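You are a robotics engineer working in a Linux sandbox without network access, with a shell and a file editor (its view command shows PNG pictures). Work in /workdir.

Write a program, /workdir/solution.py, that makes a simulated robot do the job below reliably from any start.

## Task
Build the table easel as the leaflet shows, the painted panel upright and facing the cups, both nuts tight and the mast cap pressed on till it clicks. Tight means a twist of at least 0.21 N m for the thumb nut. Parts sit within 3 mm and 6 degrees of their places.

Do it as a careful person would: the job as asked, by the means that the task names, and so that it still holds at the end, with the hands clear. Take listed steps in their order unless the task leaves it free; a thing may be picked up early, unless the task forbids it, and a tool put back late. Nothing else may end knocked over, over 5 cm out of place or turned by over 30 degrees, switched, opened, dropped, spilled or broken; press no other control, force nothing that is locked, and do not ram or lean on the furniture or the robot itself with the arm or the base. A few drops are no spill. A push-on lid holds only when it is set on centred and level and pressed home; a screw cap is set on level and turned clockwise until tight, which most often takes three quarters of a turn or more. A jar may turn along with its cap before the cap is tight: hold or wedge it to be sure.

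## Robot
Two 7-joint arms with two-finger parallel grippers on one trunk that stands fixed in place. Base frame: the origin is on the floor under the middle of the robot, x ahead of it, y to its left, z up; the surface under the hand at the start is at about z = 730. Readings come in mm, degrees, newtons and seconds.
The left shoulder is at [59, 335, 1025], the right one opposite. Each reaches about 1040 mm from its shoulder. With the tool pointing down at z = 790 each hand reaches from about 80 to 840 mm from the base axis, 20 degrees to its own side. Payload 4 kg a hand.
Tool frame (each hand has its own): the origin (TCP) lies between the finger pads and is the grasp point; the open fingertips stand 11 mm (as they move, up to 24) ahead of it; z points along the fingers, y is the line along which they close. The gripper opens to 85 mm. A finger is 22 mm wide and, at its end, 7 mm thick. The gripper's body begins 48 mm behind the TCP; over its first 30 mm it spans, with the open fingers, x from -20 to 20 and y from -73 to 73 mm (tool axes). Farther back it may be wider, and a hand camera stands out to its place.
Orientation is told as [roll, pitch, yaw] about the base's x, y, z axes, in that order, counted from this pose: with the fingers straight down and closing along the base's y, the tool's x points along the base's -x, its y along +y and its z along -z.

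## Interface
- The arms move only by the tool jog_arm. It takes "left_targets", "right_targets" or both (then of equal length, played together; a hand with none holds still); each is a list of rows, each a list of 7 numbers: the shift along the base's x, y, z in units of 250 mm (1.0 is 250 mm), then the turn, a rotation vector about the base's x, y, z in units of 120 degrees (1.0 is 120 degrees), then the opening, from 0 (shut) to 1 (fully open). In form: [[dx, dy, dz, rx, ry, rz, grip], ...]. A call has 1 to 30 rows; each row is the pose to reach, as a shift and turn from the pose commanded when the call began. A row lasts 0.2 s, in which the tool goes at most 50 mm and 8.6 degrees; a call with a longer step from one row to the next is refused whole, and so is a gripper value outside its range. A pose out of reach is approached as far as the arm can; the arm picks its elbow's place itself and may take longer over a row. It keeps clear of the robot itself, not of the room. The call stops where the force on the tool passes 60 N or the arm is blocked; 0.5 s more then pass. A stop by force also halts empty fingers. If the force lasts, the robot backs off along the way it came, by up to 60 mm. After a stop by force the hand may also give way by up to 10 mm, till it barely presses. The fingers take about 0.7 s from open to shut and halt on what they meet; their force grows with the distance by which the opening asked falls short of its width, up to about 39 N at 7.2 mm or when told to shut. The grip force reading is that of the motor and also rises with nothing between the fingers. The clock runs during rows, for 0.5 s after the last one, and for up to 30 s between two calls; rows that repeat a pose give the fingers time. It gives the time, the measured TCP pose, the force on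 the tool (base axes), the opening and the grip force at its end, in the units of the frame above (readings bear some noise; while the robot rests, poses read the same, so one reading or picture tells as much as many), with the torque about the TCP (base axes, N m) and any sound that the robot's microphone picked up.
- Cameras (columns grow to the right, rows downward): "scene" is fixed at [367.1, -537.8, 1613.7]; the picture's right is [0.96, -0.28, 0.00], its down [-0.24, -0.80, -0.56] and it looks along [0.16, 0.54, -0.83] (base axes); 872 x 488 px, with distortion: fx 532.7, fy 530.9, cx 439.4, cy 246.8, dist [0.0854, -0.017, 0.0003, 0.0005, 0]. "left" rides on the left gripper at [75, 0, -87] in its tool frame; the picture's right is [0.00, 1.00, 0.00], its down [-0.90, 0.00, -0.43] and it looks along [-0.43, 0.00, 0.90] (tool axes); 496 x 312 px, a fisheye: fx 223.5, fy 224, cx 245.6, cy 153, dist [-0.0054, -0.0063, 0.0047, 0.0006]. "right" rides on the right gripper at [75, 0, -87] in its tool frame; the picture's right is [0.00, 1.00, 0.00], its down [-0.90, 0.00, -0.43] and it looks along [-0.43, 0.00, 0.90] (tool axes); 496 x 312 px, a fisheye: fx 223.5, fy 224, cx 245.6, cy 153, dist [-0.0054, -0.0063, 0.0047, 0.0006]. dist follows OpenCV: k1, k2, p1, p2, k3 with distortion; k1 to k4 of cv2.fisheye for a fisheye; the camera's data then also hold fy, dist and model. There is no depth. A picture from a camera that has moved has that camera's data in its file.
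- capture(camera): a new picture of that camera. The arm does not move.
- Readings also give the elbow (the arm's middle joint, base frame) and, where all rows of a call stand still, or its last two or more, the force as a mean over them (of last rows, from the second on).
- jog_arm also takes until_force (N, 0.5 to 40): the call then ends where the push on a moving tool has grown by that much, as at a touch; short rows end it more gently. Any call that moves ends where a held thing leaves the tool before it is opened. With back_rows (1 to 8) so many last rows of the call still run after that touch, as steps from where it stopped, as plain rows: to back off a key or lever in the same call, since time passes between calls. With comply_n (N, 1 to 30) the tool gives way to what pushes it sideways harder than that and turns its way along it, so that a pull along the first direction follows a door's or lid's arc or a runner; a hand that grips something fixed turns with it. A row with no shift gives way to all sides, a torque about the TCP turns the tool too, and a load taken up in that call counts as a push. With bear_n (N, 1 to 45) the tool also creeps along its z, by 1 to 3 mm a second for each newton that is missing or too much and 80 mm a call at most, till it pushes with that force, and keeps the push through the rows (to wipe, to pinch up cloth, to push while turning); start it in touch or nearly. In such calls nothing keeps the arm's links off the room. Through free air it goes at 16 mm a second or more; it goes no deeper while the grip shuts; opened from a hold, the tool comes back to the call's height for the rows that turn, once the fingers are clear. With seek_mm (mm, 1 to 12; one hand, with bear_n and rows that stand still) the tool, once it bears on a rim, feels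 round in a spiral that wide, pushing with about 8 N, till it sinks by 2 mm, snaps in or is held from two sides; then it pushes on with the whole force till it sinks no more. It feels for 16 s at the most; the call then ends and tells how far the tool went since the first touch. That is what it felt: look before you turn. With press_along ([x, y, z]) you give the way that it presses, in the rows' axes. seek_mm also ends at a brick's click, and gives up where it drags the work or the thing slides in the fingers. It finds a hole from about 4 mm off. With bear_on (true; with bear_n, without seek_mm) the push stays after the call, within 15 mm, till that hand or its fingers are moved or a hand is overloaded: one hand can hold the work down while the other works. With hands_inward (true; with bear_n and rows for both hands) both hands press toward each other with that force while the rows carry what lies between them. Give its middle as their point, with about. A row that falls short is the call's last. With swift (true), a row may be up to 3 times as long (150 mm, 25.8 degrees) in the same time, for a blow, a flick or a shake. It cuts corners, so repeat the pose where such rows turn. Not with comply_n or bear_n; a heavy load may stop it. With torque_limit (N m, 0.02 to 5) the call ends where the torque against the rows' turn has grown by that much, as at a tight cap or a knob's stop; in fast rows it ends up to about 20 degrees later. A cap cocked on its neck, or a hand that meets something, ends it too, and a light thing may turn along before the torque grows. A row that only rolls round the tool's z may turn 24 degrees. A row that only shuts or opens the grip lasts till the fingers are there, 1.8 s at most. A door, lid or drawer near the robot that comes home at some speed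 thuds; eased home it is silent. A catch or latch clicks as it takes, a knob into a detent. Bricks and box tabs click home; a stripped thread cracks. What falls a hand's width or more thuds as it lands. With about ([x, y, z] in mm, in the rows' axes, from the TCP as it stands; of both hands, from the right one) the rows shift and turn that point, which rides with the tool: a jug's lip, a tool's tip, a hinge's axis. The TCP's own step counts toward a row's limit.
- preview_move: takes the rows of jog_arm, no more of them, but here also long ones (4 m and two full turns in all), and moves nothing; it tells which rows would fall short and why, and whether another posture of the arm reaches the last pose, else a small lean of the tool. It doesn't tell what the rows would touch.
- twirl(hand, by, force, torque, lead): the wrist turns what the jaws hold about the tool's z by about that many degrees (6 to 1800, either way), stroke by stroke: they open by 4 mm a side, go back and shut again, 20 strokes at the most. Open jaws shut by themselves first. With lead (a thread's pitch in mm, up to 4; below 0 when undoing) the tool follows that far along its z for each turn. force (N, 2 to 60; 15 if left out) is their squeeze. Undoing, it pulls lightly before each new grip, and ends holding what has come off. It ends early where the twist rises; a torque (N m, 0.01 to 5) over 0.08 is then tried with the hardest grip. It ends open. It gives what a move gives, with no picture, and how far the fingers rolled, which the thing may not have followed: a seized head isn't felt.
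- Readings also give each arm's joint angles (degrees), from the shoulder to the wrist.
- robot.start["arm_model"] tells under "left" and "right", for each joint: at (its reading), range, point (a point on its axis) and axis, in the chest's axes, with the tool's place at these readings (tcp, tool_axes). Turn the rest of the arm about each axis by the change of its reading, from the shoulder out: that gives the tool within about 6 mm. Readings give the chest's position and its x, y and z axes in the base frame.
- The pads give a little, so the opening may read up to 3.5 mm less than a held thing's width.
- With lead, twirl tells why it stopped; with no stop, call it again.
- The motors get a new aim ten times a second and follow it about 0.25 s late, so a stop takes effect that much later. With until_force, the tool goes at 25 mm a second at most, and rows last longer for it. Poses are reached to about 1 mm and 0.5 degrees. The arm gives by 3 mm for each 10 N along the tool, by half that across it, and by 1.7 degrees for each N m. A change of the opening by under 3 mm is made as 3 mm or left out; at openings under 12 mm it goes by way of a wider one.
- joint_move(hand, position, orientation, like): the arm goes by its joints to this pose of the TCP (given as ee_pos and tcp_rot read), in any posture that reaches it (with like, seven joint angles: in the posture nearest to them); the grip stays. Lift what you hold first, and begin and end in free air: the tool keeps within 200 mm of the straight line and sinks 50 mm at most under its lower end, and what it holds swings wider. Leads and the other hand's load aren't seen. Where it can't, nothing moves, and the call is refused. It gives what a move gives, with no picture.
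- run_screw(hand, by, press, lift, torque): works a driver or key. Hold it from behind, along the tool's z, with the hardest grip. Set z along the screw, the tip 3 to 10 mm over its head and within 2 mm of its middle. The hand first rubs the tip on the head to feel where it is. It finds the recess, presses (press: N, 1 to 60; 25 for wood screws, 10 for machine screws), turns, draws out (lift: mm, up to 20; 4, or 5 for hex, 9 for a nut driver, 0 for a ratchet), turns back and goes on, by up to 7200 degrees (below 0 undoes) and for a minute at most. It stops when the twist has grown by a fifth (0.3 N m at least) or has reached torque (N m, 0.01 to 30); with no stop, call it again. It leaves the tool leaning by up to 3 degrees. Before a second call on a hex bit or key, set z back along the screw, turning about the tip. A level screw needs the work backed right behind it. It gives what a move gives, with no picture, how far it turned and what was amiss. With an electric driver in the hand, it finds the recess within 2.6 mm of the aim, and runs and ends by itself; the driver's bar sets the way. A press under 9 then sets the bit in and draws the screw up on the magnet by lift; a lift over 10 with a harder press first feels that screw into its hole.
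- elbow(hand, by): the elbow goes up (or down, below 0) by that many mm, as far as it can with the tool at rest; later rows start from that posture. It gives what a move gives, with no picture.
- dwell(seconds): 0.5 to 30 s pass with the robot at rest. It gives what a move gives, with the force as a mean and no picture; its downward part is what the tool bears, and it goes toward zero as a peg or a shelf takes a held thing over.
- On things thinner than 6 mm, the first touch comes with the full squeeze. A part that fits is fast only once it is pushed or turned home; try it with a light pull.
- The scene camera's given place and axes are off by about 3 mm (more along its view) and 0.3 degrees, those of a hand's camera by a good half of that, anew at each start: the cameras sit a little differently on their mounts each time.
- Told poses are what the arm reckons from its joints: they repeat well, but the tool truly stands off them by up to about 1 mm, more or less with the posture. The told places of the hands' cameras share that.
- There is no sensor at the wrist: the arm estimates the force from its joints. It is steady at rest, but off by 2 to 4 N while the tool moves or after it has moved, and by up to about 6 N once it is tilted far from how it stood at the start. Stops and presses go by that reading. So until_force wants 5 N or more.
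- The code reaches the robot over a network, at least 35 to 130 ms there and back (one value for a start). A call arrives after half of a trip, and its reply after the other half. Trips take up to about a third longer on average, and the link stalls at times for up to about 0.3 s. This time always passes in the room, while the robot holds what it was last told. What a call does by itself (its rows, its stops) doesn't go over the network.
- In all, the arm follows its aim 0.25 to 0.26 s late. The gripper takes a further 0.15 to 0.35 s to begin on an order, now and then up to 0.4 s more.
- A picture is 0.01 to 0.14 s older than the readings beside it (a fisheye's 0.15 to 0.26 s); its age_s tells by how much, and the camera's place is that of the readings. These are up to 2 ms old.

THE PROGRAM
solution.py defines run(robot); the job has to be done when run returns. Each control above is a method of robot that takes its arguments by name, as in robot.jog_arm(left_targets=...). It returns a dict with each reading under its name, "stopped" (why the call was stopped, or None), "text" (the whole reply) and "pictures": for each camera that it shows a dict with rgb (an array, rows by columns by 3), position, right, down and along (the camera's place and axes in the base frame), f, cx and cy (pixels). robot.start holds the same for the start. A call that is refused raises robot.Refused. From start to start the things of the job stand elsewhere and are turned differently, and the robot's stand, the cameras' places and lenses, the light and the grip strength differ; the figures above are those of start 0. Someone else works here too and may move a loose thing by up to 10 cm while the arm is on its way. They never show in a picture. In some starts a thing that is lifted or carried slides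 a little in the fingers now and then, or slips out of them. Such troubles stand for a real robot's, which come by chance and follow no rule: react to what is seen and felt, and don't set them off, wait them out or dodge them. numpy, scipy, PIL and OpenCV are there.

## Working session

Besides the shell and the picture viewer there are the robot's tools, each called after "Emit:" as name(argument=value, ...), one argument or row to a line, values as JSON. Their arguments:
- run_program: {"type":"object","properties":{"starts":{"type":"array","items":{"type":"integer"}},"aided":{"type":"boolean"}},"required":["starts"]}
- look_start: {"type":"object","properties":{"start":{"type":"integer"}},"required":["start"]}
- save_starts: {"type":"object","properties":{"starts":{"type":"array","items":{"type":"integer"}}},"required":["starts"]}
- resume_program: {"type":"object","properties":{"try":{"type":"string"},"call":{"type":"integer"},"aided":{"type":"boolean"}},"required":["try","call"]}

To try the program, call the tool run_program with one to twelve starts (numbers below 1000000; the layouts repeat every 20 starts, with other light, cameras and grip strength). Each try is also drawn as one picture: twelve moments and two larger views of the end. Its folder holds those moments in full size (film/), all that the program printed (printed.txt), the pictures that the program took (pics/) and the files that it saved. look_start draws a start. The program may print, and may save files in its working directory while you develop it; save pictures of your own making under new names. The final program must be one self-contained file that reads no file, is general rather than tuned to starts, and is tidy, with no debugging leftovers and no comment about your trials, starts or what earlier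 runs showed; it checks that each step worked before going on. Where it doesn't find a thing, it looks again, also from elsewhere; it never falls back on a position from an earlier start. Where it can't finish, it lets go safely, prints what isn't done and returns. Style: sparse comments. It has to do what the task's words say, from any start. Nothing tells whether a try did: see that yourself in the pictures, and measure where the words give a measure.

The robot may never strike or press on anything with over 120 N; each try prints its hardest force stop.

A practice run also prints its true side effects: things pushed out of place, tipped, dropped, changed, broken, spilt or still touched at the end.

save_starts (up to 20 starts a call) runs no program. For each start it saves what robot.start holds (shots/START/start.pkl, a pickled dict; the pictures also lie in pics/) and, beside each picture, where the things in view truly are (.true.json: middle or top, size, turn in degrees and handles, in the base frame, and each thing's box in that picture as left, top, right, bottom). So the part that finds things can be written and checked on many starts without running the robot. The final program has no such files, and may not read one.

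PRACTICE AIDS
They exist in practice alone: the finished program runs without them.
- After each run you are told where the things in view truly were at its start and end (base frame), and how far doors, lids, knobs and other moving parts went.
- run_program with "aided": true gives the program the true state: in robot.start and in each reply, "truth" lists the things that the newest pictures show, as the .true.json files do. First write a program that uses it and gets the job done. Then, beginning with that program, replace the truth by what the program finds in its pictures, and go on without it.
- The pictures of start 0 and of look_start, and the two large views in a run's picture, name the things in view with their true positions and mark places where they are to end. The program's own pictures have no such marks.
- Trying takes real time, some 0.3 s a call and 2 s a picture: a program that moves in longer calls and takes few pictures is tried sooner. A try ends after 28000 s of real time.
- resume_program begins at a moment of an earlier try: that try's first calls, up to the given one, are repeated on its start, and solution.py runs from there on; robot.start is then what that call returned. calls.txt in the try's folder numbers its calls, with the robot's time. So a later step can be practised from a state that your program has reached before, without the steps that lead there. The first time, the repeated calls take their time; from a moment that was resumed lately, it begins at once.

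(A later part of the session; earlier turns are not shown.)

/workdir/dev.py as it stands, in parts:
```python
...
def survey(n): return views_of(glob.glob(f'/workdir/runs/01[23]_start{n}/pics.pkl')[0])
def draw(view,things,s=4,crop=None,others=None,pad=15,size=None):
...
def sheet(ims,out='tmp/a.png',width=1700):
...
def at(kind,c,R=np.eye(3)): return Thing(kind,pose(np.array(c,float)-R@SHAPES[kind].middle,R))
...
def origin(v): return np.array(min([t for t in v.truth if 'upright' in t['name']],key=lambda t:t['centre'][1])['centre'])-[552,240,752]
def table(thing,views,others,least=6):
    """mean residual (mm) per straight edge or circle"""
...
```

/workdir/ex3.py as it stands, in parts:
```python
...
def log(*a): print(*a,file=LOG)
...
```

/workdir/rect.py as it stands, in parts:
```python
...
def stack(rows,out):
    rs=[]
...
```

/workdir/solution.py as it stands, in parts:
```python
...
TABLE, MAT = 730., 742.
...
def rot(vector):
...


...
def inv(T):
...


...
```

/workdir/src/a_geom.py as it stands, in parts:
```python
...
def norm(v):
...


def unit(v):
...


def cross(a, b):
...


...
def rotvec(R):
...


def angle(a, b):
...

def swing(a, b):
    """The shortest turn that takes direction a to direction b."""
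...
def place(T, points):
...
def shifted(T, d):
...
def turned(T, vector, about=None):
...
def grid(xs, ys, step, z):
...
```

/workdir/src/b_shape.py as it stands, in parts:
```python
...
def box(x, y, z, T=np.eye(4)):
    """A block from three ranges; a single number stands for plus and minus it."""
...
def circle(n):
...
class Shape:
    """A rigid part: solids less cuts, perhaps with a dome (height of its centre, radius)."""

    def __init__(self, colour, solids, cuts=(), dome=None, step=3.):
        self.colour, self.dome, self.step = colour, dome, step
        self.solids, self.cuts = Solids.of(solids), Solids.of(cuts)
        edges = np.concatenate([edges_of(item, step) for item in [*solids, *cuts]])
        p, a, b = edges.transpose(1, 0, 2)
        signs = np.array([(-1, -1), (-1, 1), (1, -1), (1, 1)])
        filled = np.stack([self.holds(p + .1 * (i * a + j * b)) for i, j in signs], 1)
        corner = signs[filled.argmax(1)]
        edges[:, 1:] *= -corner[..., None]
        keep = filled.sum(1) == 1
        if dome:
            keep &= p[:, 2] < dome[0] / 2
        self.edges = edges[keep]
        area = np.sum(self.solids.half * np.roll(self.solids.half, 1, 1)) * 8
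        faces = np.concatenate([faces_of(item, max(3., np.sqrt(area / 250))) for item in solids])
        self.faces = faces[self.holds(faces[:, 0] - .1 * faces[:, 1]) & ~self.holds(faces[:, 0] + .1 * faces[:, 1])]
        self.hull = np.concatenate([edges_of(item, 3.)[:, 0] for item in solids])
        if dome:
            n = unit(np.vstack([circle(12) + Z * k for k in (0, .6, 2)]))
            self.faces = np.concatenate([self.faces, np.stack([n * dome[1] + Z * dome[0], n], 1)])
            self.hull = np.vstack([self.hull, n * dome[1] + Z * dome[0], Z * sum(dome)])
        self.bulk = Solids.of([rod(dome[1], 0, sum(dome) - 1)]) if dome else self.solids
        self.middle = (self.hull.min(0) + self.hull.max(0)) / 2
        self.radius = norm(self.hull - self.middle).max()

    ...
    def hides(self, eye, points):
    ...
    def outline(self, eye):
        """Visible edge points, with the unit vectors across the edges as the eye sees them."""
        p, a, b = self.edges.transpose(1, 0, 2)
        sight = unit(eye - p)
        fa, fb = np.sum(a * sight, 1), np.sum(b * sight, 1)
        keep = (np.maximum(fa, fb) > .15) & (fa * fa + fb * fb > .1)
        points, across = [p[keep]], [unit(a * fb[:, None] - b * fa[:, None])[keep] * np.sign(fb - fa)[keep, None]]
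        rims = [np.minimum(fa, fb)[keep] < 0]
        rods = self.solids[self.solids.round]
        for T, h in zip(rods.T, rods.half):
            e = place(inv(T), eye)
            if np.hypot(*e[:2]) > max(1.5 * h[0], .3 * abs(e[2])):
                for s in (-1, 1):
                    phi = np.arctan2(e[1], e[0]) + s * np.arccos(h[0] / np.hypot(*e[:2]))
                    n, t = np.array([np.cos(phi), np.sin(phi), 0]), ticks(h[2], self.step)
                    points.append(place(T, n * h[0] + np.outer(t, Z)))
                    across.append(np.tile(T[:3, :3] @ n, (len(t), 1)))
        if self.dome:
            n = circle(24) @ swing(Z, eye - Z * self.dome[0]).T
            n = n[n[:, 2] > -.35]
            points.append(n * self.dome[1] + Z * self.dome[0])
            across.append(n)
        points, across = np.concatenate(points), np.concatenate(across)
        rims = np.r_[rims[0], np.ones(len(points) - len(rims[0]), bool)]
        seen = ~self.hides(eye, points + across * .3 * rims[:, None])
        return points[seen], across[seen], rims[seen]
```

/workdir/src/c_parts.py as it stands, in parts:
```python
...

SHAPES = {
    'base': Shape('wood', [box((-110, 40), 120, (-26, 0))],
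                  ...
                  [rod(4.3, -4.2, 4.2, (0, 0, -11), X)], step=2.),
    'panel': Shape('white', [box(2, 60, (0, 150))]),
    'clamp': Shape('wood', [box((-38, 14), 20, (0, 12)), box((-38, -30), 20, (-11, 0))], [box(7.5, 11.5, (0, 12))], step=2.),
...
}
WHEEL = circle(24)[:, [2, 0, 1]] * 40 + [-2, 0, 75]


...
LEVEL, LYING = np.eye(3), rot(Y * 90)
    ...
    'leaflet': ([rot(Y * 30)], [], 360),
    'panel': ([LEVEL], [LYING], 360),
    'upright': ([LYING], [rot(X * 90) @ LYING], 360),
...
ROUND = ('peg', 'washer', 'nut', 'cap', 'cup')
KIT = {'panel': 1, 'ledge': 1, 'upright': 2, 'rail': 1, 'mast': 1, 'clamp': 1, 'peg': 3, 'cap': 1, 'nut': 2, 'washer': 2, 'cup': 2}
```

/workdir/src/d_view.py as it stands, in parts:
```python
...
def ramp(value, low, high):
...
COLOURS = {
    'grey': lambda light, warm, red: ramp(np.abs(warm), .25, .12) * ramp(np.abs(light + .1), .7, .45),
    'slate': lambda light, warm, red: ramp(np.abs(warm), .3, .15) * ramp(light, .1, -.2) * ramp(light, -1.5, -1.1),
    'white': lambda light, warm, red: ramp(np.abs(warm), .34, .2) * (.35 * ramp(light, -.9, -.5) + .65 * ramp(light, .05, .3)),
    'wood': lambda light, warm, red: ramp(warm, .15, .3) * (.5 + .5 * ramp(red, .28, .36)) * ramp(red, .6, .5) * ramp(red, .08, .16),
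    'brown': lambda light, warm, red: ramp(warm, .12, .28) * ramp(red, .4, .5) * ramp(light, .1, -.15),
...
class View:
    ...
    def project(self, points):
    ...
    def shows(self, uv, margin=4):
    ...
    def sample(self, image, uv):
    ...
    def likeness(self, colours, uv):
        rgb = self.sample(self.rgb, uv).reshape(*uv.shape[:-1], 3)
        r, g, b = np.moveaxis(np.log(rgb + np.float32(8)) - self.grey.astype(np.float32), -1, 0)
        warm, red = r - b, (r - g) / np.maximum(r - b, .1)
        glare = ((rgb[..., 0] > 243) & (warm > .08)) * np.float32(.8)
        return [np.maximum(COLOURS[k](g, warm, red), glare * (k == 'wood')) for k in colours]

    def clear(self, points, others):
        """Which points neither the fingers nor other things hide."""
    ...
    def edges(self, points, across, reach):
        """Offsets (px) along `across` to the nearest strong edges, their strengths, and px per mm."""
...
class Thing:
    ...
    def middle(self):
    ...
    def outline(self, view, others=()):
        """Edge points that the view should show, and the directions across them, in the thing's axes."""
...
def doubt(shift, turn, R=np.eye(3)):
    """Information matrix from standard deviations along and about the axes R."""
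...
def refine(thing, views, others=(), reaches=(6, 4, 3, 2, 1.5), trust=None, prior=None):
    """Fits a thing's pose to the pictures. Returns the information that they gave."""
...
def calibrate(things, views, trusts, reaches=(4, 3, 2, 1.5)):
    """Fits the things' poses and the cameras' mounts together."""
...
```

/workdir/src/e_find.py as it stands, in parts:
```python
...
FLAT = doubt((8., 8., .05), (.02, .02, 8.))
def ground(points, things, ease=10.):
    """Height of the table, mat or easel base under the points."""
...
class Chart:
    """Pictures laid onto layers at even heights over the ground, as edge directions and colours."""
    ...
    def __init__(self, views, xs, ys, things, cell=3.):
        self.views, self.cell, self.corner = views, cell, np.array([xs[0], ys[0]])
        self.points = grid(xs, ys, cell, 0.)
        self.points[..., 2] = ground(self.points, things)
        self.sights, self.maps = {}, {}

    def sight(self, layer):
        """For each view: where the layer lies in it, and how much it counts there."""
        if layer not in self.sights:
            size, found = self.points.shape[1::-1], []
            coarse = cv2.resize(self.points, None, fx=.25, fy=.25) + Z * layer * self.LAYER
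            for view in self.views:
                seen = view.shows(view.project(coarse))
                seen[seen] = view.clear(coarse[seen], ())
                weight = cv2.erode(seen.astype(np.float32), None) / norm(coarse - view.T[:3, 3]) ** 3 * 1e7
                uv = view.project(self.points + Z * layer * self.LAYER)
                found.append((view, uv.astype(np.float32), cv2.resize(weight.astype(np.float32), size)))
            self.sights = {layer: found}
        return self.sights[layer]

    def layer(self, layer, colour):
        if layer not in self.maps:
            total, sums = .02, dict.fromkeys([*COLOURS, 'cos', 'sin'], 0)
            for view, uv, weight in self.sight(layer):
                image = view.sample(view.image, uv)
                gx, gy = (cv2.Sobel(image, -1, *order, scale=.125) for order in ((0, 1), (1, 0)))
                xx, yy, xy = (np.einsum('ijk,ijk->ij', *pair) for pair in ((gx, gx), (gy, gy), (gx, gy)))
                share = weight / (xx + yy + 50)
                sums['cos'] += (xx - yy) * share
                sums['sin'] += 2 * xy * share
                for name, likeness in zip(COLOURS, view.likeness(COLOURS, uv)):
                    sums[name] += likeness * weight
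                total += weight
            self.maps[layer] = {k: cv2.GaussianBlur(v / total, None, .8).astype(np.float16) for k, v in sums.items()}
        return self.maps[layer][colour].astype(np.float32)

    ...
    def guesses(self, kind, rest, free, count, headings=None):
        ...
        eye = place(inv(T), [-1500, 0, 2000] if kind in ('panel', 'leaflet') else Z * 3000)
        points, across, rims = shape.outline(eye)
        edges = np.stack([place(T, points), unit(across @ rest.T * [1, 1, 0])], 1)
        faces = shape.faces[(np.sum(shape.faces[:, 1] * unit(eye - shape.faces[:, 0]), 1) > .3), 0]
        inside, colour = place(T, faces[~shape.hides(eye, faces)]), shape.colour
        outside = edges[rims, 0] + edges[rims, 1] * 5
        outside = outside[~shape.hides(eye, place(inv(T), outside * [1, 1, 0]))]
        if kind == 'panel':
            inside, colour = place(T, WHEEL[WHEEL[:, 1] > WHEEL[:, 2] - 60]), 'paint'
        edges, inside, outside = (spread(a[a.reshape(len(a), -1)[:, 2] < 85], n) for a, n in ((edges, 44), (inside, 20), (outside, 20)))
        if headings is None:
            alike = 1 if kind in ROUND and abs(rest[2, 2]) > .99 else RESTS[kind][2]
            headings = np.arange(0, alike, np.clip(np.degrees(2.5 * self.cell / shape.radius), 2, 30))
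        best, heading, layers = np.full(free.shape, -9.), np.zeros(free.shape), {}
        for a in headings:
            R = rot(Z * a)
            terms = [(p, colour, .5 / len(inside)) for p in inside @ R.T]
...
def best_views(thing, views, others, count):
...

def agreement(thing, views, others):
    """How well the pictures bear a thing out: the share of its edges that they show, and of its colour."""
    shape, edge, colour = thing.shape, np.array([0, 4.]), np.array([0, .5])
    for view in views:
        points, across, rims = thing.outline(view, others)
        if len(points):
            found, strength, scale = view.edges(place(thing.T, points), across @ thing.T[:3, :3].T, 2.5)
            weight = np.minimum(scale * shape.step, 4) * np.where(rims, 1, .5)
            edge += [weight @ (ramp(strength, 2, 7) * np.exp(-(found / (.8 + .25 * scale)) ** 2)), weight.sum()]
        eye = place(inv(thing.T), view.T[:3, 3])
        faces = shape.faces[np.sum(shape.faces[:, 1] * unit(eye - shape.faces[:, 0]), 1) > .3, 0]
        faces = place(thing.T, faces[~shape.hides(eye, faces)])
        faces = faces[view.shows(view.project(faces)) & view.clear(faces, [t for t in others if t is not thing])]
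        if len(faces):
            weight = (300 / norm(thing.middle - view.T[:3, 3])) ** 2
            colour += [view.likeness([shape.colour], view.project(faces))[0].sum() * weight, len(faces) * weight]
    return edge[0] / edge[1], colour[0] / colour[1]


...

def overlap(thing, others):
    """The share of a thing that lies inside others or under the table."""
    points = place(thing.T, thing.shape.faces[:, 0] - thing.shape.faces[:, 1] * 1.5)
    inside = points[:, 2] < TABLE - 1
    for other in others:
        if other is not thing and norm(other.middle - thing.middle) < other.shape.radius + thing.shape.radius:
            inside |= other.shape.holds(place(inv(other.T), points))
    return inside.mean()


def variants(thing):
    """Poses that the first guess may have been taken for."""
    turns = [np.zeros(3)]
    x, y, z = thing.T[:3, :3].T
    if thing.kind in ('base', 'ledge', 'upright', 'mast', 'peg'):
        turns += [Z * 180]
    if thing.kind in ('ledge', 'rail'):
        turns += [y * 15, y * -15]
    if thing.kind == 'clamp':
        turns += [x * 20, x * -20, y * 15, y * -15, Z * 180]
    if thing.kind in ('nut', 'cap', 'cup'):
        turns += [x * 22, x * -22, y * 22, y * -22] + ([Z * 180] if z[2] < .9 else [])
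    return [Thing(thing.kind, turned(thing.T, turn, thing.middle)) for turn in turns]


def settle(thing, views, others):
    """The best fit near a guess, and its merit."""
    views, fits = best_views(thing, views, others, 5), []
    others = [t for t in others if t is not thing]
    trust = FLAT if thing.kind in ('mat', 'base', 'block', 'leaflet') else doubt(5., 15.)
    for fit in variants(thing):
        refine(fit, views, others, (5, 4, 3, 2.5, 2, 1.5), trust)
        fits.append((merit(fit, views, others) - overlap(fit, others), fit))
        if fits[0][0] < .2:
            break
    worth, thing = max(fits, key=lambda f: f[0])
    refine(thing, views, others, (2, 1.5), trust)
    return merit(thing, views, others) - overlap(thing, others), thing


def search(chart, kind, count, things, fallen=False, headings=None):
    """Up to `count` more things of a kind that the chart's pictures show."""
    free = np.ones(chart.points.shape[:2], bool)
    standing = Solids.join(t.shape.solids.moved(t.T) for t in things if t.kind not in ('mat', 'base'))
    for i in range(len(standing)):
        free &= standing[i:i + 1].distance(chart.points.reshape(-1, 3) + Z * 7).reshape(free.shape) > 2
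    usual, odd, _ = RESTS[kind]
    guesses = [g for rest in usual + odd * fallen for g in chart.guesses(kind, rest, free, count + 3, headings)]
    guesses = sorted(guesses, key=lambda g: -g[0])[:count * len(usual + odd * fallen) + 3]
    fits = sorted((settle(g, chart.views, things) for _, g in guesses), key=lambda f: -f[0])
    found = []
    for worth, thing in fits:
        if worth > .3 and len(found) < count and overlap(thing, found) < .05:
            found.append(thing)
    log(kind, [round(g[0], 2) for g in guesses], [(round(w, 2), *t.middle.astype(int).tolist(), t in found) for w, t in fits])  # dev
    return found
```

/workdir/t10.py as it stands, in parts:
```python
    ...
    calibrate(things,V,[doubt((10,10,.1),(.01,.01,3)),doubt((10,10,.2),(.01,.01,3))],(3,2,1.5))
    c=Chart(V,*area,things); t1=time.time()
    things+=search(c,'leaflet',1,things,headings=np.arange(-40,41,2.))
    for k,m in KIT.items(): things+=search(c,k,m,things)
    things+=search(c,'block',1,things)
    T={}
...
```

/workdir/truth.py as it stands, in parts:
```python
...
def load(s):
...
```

```bash
cd /workdir && python - <<'E'
s=open('t10.py').read()
s=s.replace("    T={}\n","    calibrate(things,V,[FLAT if t.kind in('mat','base','block','leaflet') else doubt(3.,8.) for t in things],(3,2,2,1.5))\n    T={}\n")
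open('t10.py','w').write(s)
E
(python t10.py 0 1 2 3 4 5 6 7 8 9 > tmp/o1.txt 2>&1 &  python t10.py 10 11 12 13 14 15 16 17 18 19 > tmp/o2.txt 2>&1; wait); cat tmp/o1.txt tmp/o2.txt | sed "s/, /,/g; s/'//g"
```

```text
0 1 14 s [(611,55,767,0)] L [(768,105,731,30)] cap [(668,446,742,8)] blk [(583,428,742,0)] [washer 0.6 tilt 4/0,cup 221.9 tilt 0/0,panel 2.2 tilt 2/3]
1 1 14 s [(610,55,767,0)] L [(747,6,731,30)] cap [(446,481,742,7)] blk [(571,426,741,0)] [washer 1.3 tilt 7/0,cup 206.5 tilt 88/0,panel 2.3 tilt 2/3]
2 1 14 s [(611,54,768,0)] L [(778,54,731,30)] cap [(662,457,742,9)] blk [(573,427,742,0)] [washer 1.7 tilt 16/0,cup 1.7 tilt 85/90,panel 2.5 tilt 3/3]
3 1 14 s [(611,55,767,0)] L [(791,141,731,30)] cap [(519,557,743,90)] blk [(571,427,742,0)] [panel 4.2 tilt 2/3]
4 1 13 s [(611,55,767,0)] L [(775,86,731,30)] cap [(509,463,742,9)] blk [(572,426,742,0)] [panel 504.9 tilt 6/3]
5 1 14 s [(610,56,768,0)] L [(765,118,731,29)] cap [(401,345,743,7)] blk [(571,428,742,0)] [washer 1.4 tilt 6/0,washer 1.3 tilt 5/0,panel 4.6 tilt 2/3]
6 1 13 s [(610,55,767,0)] L [(775,34,731,30)] cap [(669,469,742,5)] blk [(572,427,741,0)] [washer 1.2 tilt 7/0,washer 1.4 tilt 7/0,panel 181.0 tilt 2/3,nut 343.1 tilt 0/0,nut 314.2 tilt 0/0]
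7 1 14 s [(611,55,768,0)] L [(754,92,731,30)] cap [(476,560,742,93)] blk [(571,427,742,0)] [washer 2.0 tilt 14/0,panel 302.9 tilt 2/3,nut 2.6 tilt 83/90]
8 1 14 s [(611,55,768,0)] L [(743,155,731,30)] cap [(625,445,743,6)] blk [(572,428,742,0)] [washer 1.4 tilt 6/0,panel 3.3 tilt 2/3]
9 1 14 s [(611,55,767,0)] L [(758,5,731,30)] cap [(391,464,742,6)] blk [(571,427,742,0)] [washer 0.7 tilt 6/0,cup 2.3 tilt 15/90,washer 0.3 tilt 4/0,cup 8.4 tilt 31/70,panel 412.8 tilt 2/3]
10 1 15 s [(611,55,767,0)] L [(765,58,731,30)] cap [(684,508,731,24)] blk [(571,427,742,0)] [washer 0.8 tilt 4/0,cup 1.8 tilt 16/90,cup 204.6 tilt 16/22,panel 480.6 tilt 2/3]
11 1 14 s [(611,55,767,0)] L [(750,43,731,30)] cap [(502,346,741,4)] blk [(572,427,742,0)] [washer 1.6 tilt 6/0,washer 1.0 tilt 4/0,panel 4.5 tilt 2/3,nut 0.6 tilt 54/50,nut 2.4 tilt 84/90]
12 1 13 s [(611,55,768,0)] L [(781,26,731,30)] cap [(654,509,733,34)] blk [(583,427,742,0)] [cup 213.7 tilt 2/0,panel 178.1 tilt 1/3]
13 1 14 s [(611,54,768,0)] L [(796,14,731,30)] cap [(511,546,743,91)] blk [(572,426,742,0)] [washer 1.1 tilt 4/0,panel 209.4 tilt 6/3,clamp 2.5 tilt 5/6]
14 1 13 s [(611,54,768,0)] L [(801,53,731,30)] cap [(483,330,743,4)] blk [(572,426,742,0)] [washer 0.3 tilt 5/0,cup 0.6 tilt 32/27,washer 0.2 tilt 4/0,cup 288.0 tilt 32/0,mast 2.6 tilt 90/90,panel 462.3 tilt 1/3,clamp 1.9 tilt 29/25,nut 5.9 tilt 8/27]
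15 1 14 s [(611,55,767,0)] L [(756,94,731,29)] cap [(666,453,742,5)] blk [(571,427,742,0)] [washer 1.4 tilt 6/0,panel 502.9 tilt 5/3,nut 0.9 tilt 54/50]
16 1 14 s [(611,55,767,0)] L [(782,-38,731,30)] cap [(399,496,730,15)] blk [(578,447,741,0)] [washer 0.6 tilt 6/0,washer 0.6 tilt 4/0,cup 2.2 tilt 93/90,panel 387.2 tilt 1/3]
17 1 13 s [(611,55,768,0)] L [(794,72,731,30)] cap [(545,452,743,5)] blk [(571,427,742,0)] [washer 1.0 tilt 4/0,cup 253.3 tilt 1/0,panel 460.3 tilt 4/3,cap 1.0 tilt 5/0]
18 1 14 s [(611,55,767,0)] L [(784,78,731,30)] cap [(558,479,743,8)] blk [(572,427,742,0)] [washer 0.5 tilt 4/0,washer 0.5 tilt 5/0,cup 369.2 tilt 2/0,panel 3.8 tilt 2/3,nut 1.3 tilt 56/52]
19 1 14 s [(611,55,768,0)] L [(769,93,731,29)] cap [(589,481,743,5)] blk [(571,427,742,0)] [washer 0.7 tilt 4/0,ledge 2.7 tilt 4/15,panel 2.8 tilt 2/3,nut 2.6 tilt 84/90]
```

```bash
cd /workdir && cat >> dev.py <<'E'
def world(n):
    V=survey(n); T,M=pickle.load(open('/workdir/tmp/things%d.pkl'%n,'rb'))
    V[0].mount.error,V[1].mount.error=M
    return V,[Thing(*t) for t in T],origin(V[0])
def truths(V,name):
    return list({tuple(t['centre']):t for v in V for t in v.truth if name in t['name']}.values())
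E
cat > t12.py <<'E'
from dev import *
ims=[]
for n in (4,9,14):
    V,T,O=world(n); t=truths(V,'painted')[0]; print(t)
    p=at('panel',t['centre'],rot(Y*3)); 
    for v in best_views(p,V,[],3): ims.append(draw(v,[p],size=400,pad=8))
    print(agreement(p,best_views(p,V,[],5),[])); table(p,V,[])
sheet(ims,width=1650)
E
python t12.py; for n in 0 1 6 12 14 17 18 9 10; do grep -h -E '^(cup)' tmp/log$n.txt | cut -c1-300; done; grep -h nut tmp/log6.txt | cut -c1-300
```

```text
{'name': 'painted panel', 'centre': [548.0, -345.0, 817.0], 'size': [120.0, 4.0, 150.0], 'yaw': -90.0, 'tilt': 3, 'foot_top_z': [742.0, 892.0]}
(0.3043968361848945, 0.3699950280864805)
panel y=-60(-):+0.50/27  y=60(+):+0.35/17
{'name': 'painted panel', 'centre': [698.0, -145.0, 817.0], 'size': [120.0, 4.0, 150.0], 'yaw': -90.0, 'tilt': 3, 'foot_top_z': [742.0, 892.0]}
(0.2808203884564264, 0.3064806784880391)
panel y=-60(-):+0.60/27  y=60(+):-0.51/20
{'name': 'painted panel', 'centre': [748.0, -295.0, 817.0], 'size': [120.0, 4.0, 150.0], 'yaw': -90.0, 'tilt': 3, 'foot_top_z': [742.0, 892.0]}
(0.3053285452693685, 0.2970786546632064)
panel y=-60(-):+0.36/29  y=60(+):-0.37/16
cup [0.91, 0.71, 0.64, 0.56, 0.55, 0.55, 0.55, 0.54, 0.54] [(0.7, 576, -297, 759, True), (0.7, 576, -296, 759, False), (0.63, 576, -295, 759, False), (0.41, 808, 303, 750, True), (0.36, 792, -239, 743, False), (0.25, 528, 26, 769, False), (0.19, 529, 45, 767, False), (0.18, 526, 35, 771, False), (0.
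cup [0.99, 0.95, 0.75, 0.71, 0.6, 0.56, 0.56, 0.54, 0.53] [(0.75, 847, -206, 760, True), (0.69, 559, -339, 759, True), (0.69, 651, -141, 759, False), (0.68, 559, -339, 758, False), (0.61, 652, -140, 760, False), (0.56, 556, -339, 759, False), (0.49, 559, -333, 761, False), (0.47, 647, -142, 759, Fal
cup [0.93, 0.92, 0.74, 0.73, 0.65, 0.61, 0.6, 0.6, 0.59] [(0.67, 459, -304, 759, True), (0.66, 459, -304, 760, False), (0.57, 551, -314, 758, True), (0.57, 552, -314, 759, False), (0.52, 551, -311, 760, False), (0.5, 460, -300, 759, False), (0.49, 547, -314, 760, False), (0.4, 348, -233, 762, False)
cup [0.9, 0.69, 0.58, 0.52, 0.52, 0.52, 0.52, 0.51, 0.5] [(0.67, 481, -337, 760, True), (0.66, 481, -338, 759, False), (0.55, 478, -336, 760, False), (0.51, 481, -333, 761, False), (0.32, 348, -310, 763, True), (0.25, 347, -268, 756, False), (0.2, 346, -293, 755, False), (0.18, 346, -255, 754, False
cup [0.77, 0.75, 0.52, 0.52, 0.51, 0.51, 0.5, 0.5, 0.5] [(0.65, 607, -441, 753, True), (0.63, 607, -441, 753, False), (0.4, 856, 194, 745, False), (0.26, 582, -79, 768, False), (0.26, 842, -274, 747, False), (0.16, 607, -454, 744, False), (0.12, 581, -52, 759, False), (0.1, 583, -59, 762, False), (0
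cup [0.97, 0.77, 0.68, 0.57, 0.53, 0.52, 0.52, 0.52, 0.52] [(0.69, 523, -246, 759, True), (0.64, 524, -248, 760, False), (0.56, 524, -243, 759, False), (0.43, 518, -246, 759, False), (0.2, 516, 175, 773, False), (0.2, 516, 170, 772, False), (0.09, 534, 43, 761, False), (0.02, 535, 55, 757, False), (
cup [0.97, 0.82, 0.68, 0.56, 0.56, 0.55, 0.54, 0.54, 0.53] [(0.68, 392, -306, 758, True), (0.53, 387, -308, 761, False), (0.48, 393, -300, 761, False), (0.42, 398, -308, 761, False), (0.38, 757, 325, 750, True), (0.24, 467, 178, 762, False), (0.22, 467, 140, 762, False), (0.21, 467, 156, 760, False)
cup [0.89, 0.76, 0.72, 0.57, 0.57, 0.56, 0.55, 0.53, 0.52] [(0.42, 617, -316, 748, True), (0.42, 617, -317, 747, False), (0.4, 619, -320, 744, False), (0.38, 618, -311, 747, False), (0.34, 787, 41, 750, True), (0.34, 783, 38, 746, False), (0.33, 607, -316, 754, False), (0.22, 517, 187, 764, False), 
cup [0.89, 0.77, 0.75, 0.6, 0.6, 0.56, 0.53, 0.53, 0.53] [(0.5, 478, -314, 750, True), (0.48, 479, -316, 749, False), (0.48, 480, -319, 747, False), (0.39, 479, -318, 747, False), (0.38, 481, -314, 743, False), (0.36, 480, -325, 746, False), (0.34, 299, -177, 764, True), (0.32, 471, -318, 751, False
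nut [0.66, 0.66, 0.62, 0.59, 0.44, 0.42, 0.39, 0.39, 0.39] [(0.21, 351, -227, 749, False), (0.09, 351, -229, 754, False), (0.06, 608, -273, 756, False), (0.06, 390, -273, 749, False), (0.06, 604, -262, 756, False), (0.01, 389, -267, 749, False), (0.01, 353, -221, 757, False), (0.0, 389, -274, 756, F
```

View /workdir/tmp/a.png

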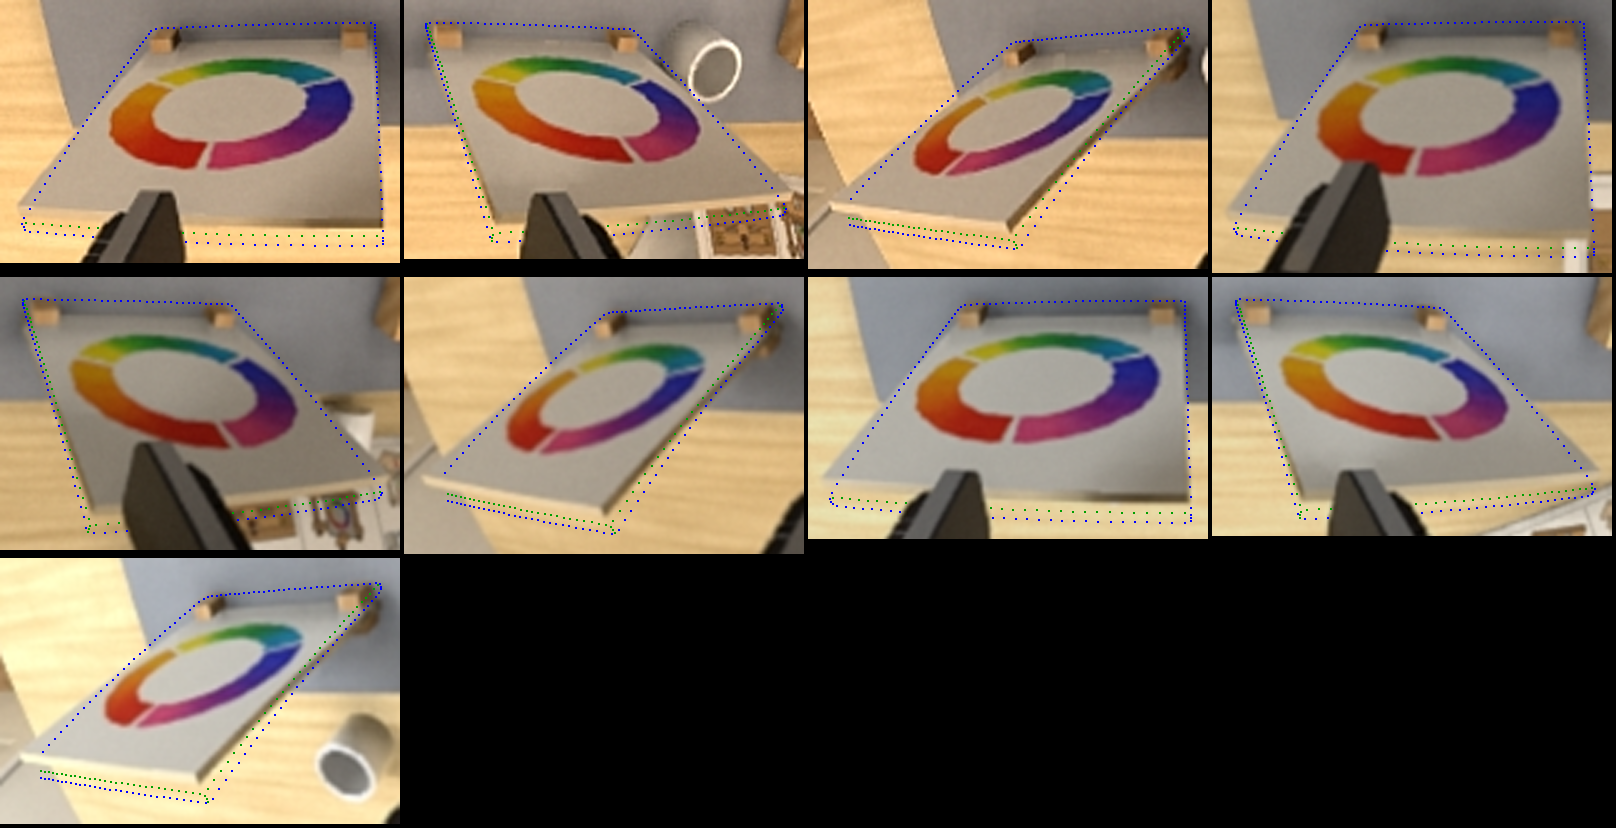

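```bash
cd /workdir && cat > t12.py <<'E'
from dev import *
ims=[]
def show(n,kind,c,R=np.eye(3),k=3):
    V,T,O=world(n); p=at(kind,c,R)
    for v in best_views(p,V,[t for t in T if t.kind=='panel'],k): ims.append(draw(v,[],crop=[p],size=190,pad=14))
show(1,'cup',[847,-206,760],k=4); show(6,'nut',[352,-227,749],k=4)
show(0,'cup',[789,-235,747],k=4); show(9,'cup',[780,41,752],k=4); show(9,'cup',[619,-315,749],k=4);show(12,'cup',[654,-212,759],k=4)
show(14,'nut',[466,-432,740],k=4); show(10,'cup',[625,-173,752],k=4)
V,T,O=world(4); t=truths(V,'painted')[0]; p=at('panel',t['centre'],rot(Y*-3))
refine(p,V); print(p.middle-t['centre'],rotvec(p.T[:3,:3])); table(p,V,[])
for v in best_views(p,V,[],2):
    g=grid((-5,155),(-65,65),.4,0); P=place(p.T,np.stack([g[...,2]-2,g[...,1],g[...,0]],-1)); im=v.sample(v.rgb,v.project(P)).copy(); im[12::25,::4]=(0,0,255); im[::4,12::25]=(0,0,255); ims.append(im)
sheet(ims,width=1600)
E
python t12.py
```

```text
[ 1.29  0.12 -0.04] [-0.13 -3.19  0.04]
panel x=-2(-):+0.34/9  y=-60(-):-0.02/34  y=60(+):-0.01/20
```

View /workdir/tmp/a.png

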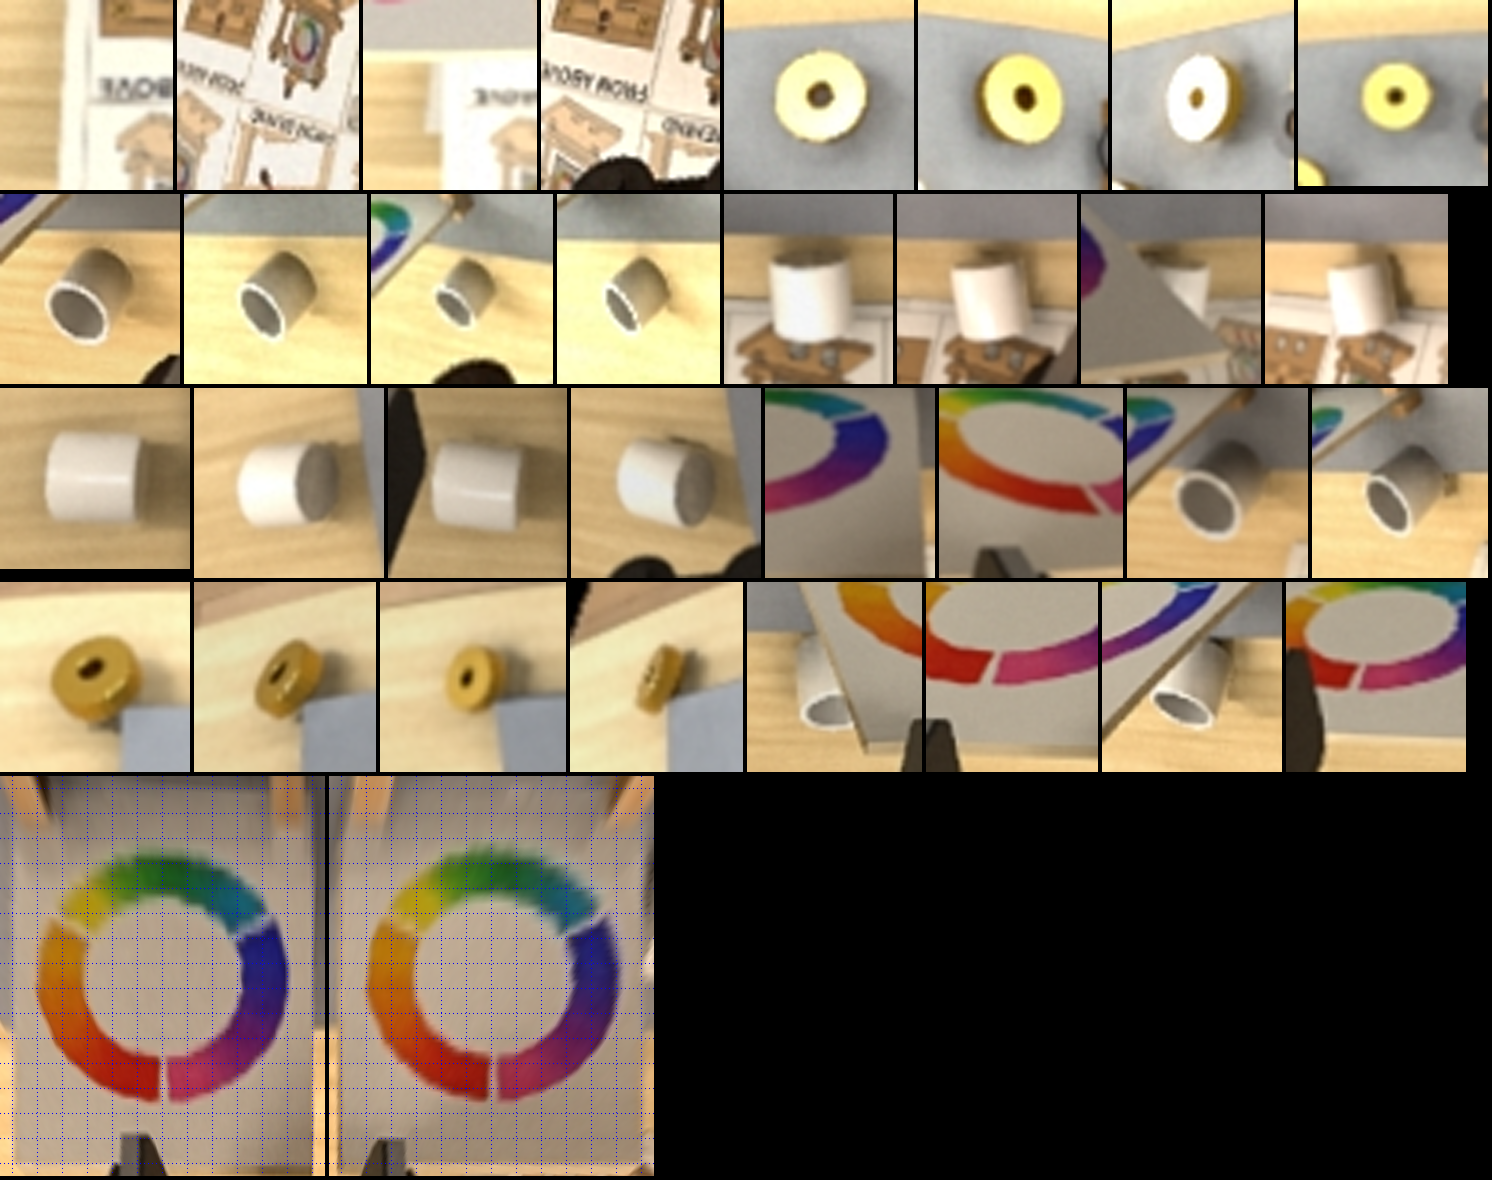

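```bash
cd /workdir && python - <<'E'
s=open('src/d_view.py').read()
s=s.replace("""        glare = ((rgb[..., 0] > 243) & (warm > .08)) * np.float32(.8)
        return [np.maximum(COLOURS[k](g, warm, red), glare * (k == 'wood')) for k in colours]
""","""        glare = {'wood': ((rgb[..., 0] > 243) & (warm > .08)) * np.float32(.8),
                 'brass': (rgb[..., 1] > 235) * (.3 + .7 * ramp(warm, .3, .6))}
        return [np.maximum(COLOURS[k](g, warm, red), glare.get(k, 0)) for k in colours]
""")
s=s.replace("ramp(np.abs(warm), .34, .2) * (.35 * ramp(light, -.9, -.5) + .65 * ramp(light, .05, .3))","ramp(np.abs(warm), .38, .22) * (.6 * ramp(light, -1.2, -.8) + .4 * ramp(light, .05, .3))")
open('src/d_view.py','w').write(s)
s=open('src/b_shape.py').read()
s=s.replace('''perhaps with a dome (height of its centre, radius)."""

    def __init__(self, colour, solids, cuts=(), dome=None, step=3.):''','''perhaps with a dome (height of its centre, radius) or printed edges."""

    def __init__(self, colour, solids, cuts=(), dome=None, prints=(), step=3.):''')
s=s.replace("        self.edges = edges[keep]\n","        self.edges, self.prints = edges[keep], np.reshape(prints, (-1, 3, 3))\n")
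s=s.replace("""        rods = self.solids[self.solids.round]
""","""        p, a, b = self.prints.transpose(1, 0, 2)
        sight = unit(eye - p)
        keep = np.sum(a * sight, 1) > .15
        points.append(p[keep])
        across.append(unit(cross(sight, cross(a, b)))[keep])
        rods = self.solids[self.solids.round]
""")
open('src/b_shape.py','w').write(s)
s=open('src/c_parts.py').read()
s=s.replace("WHEEL = circle(24)[:, [2, 0, 1]] * 40 + [-2, 0, 75]\n","")
s=s.replace("SHAPES = {","WHEEL = circle(48)[:, [2, 0, 1]]\n\nSHAPES = {")
s=s.replace("Shape('white', [box(2, 60, (0, 150))]),","Shape('white', [box(2, 60, (0, 150))], prints=[(n * r + [-2, 0, 75], -X, n) for r in (32, 50) for n in WHEEL]),")
s=s.replace("'panel': ([LEVEL],","'panel': ([rot(Y * -3)],")
open('src/c_parts.py','w').write(s)
s=open('src/e_find.py').read()
s=s.replace("place(T, WHEEL[WHEEL[:, 1] > WHEEL[:, 2] - 60]), 'paint'","place(T, WHEEL[WHEEL[:, 1] > WHEEL[:, 2] - .5] * 41 + [-2, 0, 75]), 'paint'")
s=s.replace("""        self.sights, self.maps = {}, {}
""","""        self.tall, self.maps = [t for t in things if t.middle[2] > MAT + 50], {}
""")
a=s.index("    def sight("); b=s.index("    def layer(")
s=s[:a]+'''    def sights(self, layer):
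        """For each view: where the layer lies in it, and how much it counts there."""
        points = self.points + Z * layer * self.LAYER
        coarse = cv2.resize(points, None, fx=.25, fy=.25)
        for view in self.views:
            seen = view.shows(view.project(coarse))
            seen[seen] = view.clear(coarse[seen], self.tall)
            weight = cv2.blur(seen.astype(np.float32), (3, 3)) ** 3 / norm(coarse - view.T[:3, 3]) ** 3 * 1e7
            yield view, view.project(points), cv2.resize(weight.astype(np.float32), points.shape[1::-1])

'''+s[b:]
s=s.replace("self.sight(layer)","self.sights(layer)").replace("total, sums = .02,","total, sums = .03,")
a=s.index("def agreement("); b=s.index("def overlap(")
s=s[:a]+'''def support(thing, views, others):
    """The length of a thing's edges that the pictures bear out, and the length that they should show."""
    sums = np.zeros(2)
    for view in views:
        points, across, rims = thing.outline(view, others)
        if len(points):
            found, strength, scale = view.edges(place(thing.T, points), across @ thing.T[:3, :3].T, 2.5)
            weight = np.minimum(scale * thing.shape.step, 4) * np.where(rims, 1, .6)
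            sums += [weight @ (ramp(strength, 2, 7) * np.exp(-(found / (.7 + .25 * scale)) ** 2)), weight.sum()]
    return sums


def tint(thing, views, others):
    """The share of a thing's visible surface that has its colour."""
    shape, sums = thing.shape, np.array([0, .5])
    for view in views:
        eye = place(inv(thing.T), view.T[:3, 3])
        faces = shape.faces[np.sum(shape.faces[:, 1] * unit(eye - shape.faces[:, 0]), 1) > .3, 0]
        faces = place(thing.T, faces[~shape.hides(eye, faces)])
        faces = faces[view.shows(view.project(faces)) & view.clear(faces, [t for t in others if t is not thing])]
        if len(faces):
            weight = (300 / norm(thing.middle - view.T[:3, 3])) ** 2
            sums += [view.likeness([shape.colour], view.project(faces))[0].sum() * weight, len(faces) * weight]
    return sums[0] / sums[1]


def merit(thing, views, others):
    """Near 0.8 for a thing that is plainly there, under 0.4 for one that is not."""
    shown, due = support(thing, views, others)
    return shown / (due + 20) * ramp(tint(thing, views, others), .05, .35)


'''+s[b:]
a=s.index("def variants("); b=s.index("def search(")
s=s[:a]+'''def variants(thing):
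    """Poses that a first fit may have been taken for."""
    x, y, z = thing.T[:3, :3].T
    turns = {'ledge': [y * 15, y * -15, Z * 180], 'rail': [y * 20, y * -20, y * 90],
             'clamp': [x * 20, x * -20, y * 15, y * -15, Z * 180]}.get(thing.kind, [])
    if thing.kind in ('upright', 'mast', 'peg'):
        turns = [Z * 180]
    if thing.kind in ('nut', 'cap', 'cup'):
        axes = [Z, -Z, -z] + [n * np.sin(a) + Z * np.cos(a) for a, k in ((.5, 6), (1, 9), (1.57, 12), (2.2, 6)) for n in circle(k)]
        turns = [rotvec(swing(z, axis)) for axis in axes]
    return [Thing(thing.kind, turned(thing.T, turn, thing.middle)) for turn in turns]


def trust_in(thing):
    return FLAT if thing.kind in ('mat', 'base', 'block', 'leaflet') else doubt(5., 15.)


def levelled(thing, things):
    """The thing lying flat on the ground, if it all but does."""
    R, hull = thing.T[:3, :3], place(thing.T, thing.shape.hull)
    floor = ground(hull, [t for t in things if t is not thing], .1)
    k = np.abs(R[2]).argmax()
    up = R[:, k] * np.sign(R[2, k])
    if thing.kind in ROUND and k != 2:
        up = unit(Z - R[:, 2] * R[2, 2])
    if angle(up, Z) > 18 or thing.kind in ('panel', 'leaflet', 'mat', 'base') or np.ptp(floor) > 1 and thing.kind != 'ledge':
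        return None
    flat = Thing(thing.kind, turned(thing.T, rotvec(swing(up, Z)), thing.middle))
    sunk = floor.max() - place(flat.T, thing.shape.hull)[:, 2].min()
    flat.T = shifted(flat.T, Z * (sunk + 8 * (thing.kind == 'washer' and sunk < -4)))
    return flat if abs(flat.middle[2] - thing.middle[2]) < 3 else None


def polish(thing, views, things):
    """Tries other ways in which a thing may lie, and keeps the one that explains the most."""
    others = [t for t in things if t is not thing]
    views = best_views(thing, views, others, 5)

    def worth(fit):
        shown, due = support(fit, views, others)
        return (shown - .4 * due) * (1 - 3 * overlap(fit, others))

    fits = variants(thing)
    for fit in fits:
        refine(fit, views, others, (4, 3, 2), doubt(3., 12.))
    fits = [Thing(thing.kind, thing.T)] + sorted(fits, key=worth)[-4:]
    for fit in fits:
        refine(fit, views, others, (3, 2.5, 2, 1.5, 1.5), trust_in(fit))
    best = max(fits, key=worth)
    flat = levelled(best, others)
    if flat:
        refine(flat, views, others, (3, 2, 1.5), FLAT)
    thing.T = flat.T if flat and worth(flat) > .8 * worth(best) else best.T


'''+s[b:]
a=s.index("    fits = sorted((settle(")
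s=s[:a]+'''    fits = []
    for _, thing in guesses:
        views = best_views(thing, chart.views, things, 5)
        refine(thing, views, things, (5, 4, 3, 2.5, 2, 1.5), trust_in(thing))
        fits.append((merit(thing, views, things) - overlap(thing, things), thing, views))
    found = []
    for worth, thing, views in sorted(fits, key=lambda f: -f[0]):
        if worth > .25 and len(found) < count and overlap(thing, found) < .05:
            polish(thing, chart.views, things + found)
            worth = merit(thing, views, things) - overlap(thing, things + found)
            log('  ', kind, round(worth, 2), thing.middle, int(angle(thing.T[:3, 2], Z)))  # dev
            if worth > .45:
                found.append(thing)
    log(kind, [round(g[0], 2) for g in guesses], [(round(w, 2), *t.middle.astype(int).tolist()) for w, t, _ in fits])  # dev
    return found
'''
open('src/e_find.py','w').write(s)
s=open('t10.py').read()
s=s.replace("""    c=Chart(V,*area,things); t1=time.time()
    things+=search(c,'leaflet',1,things,headings=np.arange(-40,41,2.))
    for k,m in KIT.items(): things+=search(c,k,m,things)
""","""    c=Chart(V,*area,things,4.); t1=time.time()
    things+=search(c,'leaflet',1,things,headings=np.arange(-40,41,2.))
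    things+=search(c,'panel',1,things)
    calibrate(things,V,[FLAT if t.kind in('mat','base','block','leaflet') else doubt(3.,8.) for t in things],(3,2,1.5))
    c=Chart(V,*area,things)
    for k,m in list(KIT.items())[1:]: things+=search(c,k,m,things)
""").replace("""else doubt(3.,8.) for t in things],(3,2,2,1.5))""","""else doubt(3.,.5) for t in things],(3,2,2,1.5))""")
open('t10.py','w').write(s)
E
cat > all10.sh <<'E'
(python t10.py 0 1 2 3 4 5 6 7 8 9 > tmp/o1.txt 2>&1 &  python t10.py 10 11 12 13 14 15 16 17 18 19 > tmp/o2.txt 2>&1; wait); cat tmp/o1.txt tmp/o2.txt | sed "s/, /,/g; s/'//g; s/\[(61[01],5[456],76[78],0)\]//; s/L \[[^]]*\]//; s/blk \[(57[0-3],42[678],74[12],0)\]//"
E
bash all10.sh
```

```text
0 1 14 s   cap [(669,446,742,0)] blk [(583,428,742,0)] [cup 222.0 tilt 0/0]
1 0 13 s   cap [(446,481,742,7)]  []
2 0 16 s   cap [(663,457,742,0)]  [cup 580.2 tilt 0/90]
3 1 13 s   cap [(519,557,742,90)]  []
4 0 13 s   cap [(509,463,742,10)]  []
5 0 13 s   cap [(401,345,743,7)]  [nut 0.7 tilt 39/29]
6 0 13 s   cap [(670,470,742,0)]  []
7 0 12 s   cap [] blk [] [upright 18.4 tilt 89/90,mast 173.2 tilt 89/90,clamp 636.5 tilt 0/14,nut 12.2 tilt 96/90]
8 0 14 s   cap [(626,445,743,0)]  []
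9 0 13 s   cap [(390,465,742,0)]  []
10 0 13 s   cap [(680,499,742,89)]  [cup 1.3 tilt 27/22]
11 1 14 s   cap [(502,346,741,0)]  [nut 0.6 tilt 54/50,nut 2.5 tilt 85/90]
12 0 15 s   cap [(648,500,741,89)] blk [(582,427,742,0)] [cup 213.9 tilt 2/0]
13 1 14 s   cap [(511,546,742,90)]  [clamp 2.4 tilt 5/6]
14 0 14 s   cap [(484,330,742,0)]  [cup 0.6 tilt 31/27,cup 2.5 tilt 0/0,mast 2.6 tilt 90/90,clamp 3.4 tilt 34/25]
15 0 13 s   cap [(667,453,742,0)]  [nut 0.9 tilt 54/50]
16 0 13 s   cap [(398,499,729,0)] blk [(578,447,741,0)] []
17 0 13 s   cap [(546,453,743,0)]  [cup 3.6 tilt 9/0]
18 1 14 s   cap [(558,479,743,9)]  [cup 3.0 tilt 0/0,nut 1.3 tilt 56/52]
19 0 13 s   cap [(589,481,743,5)]  [cup 2.7 tilt 8/0,ledge 173.8 tilt 0/15,nut 3.0 tilt 89/90]
```

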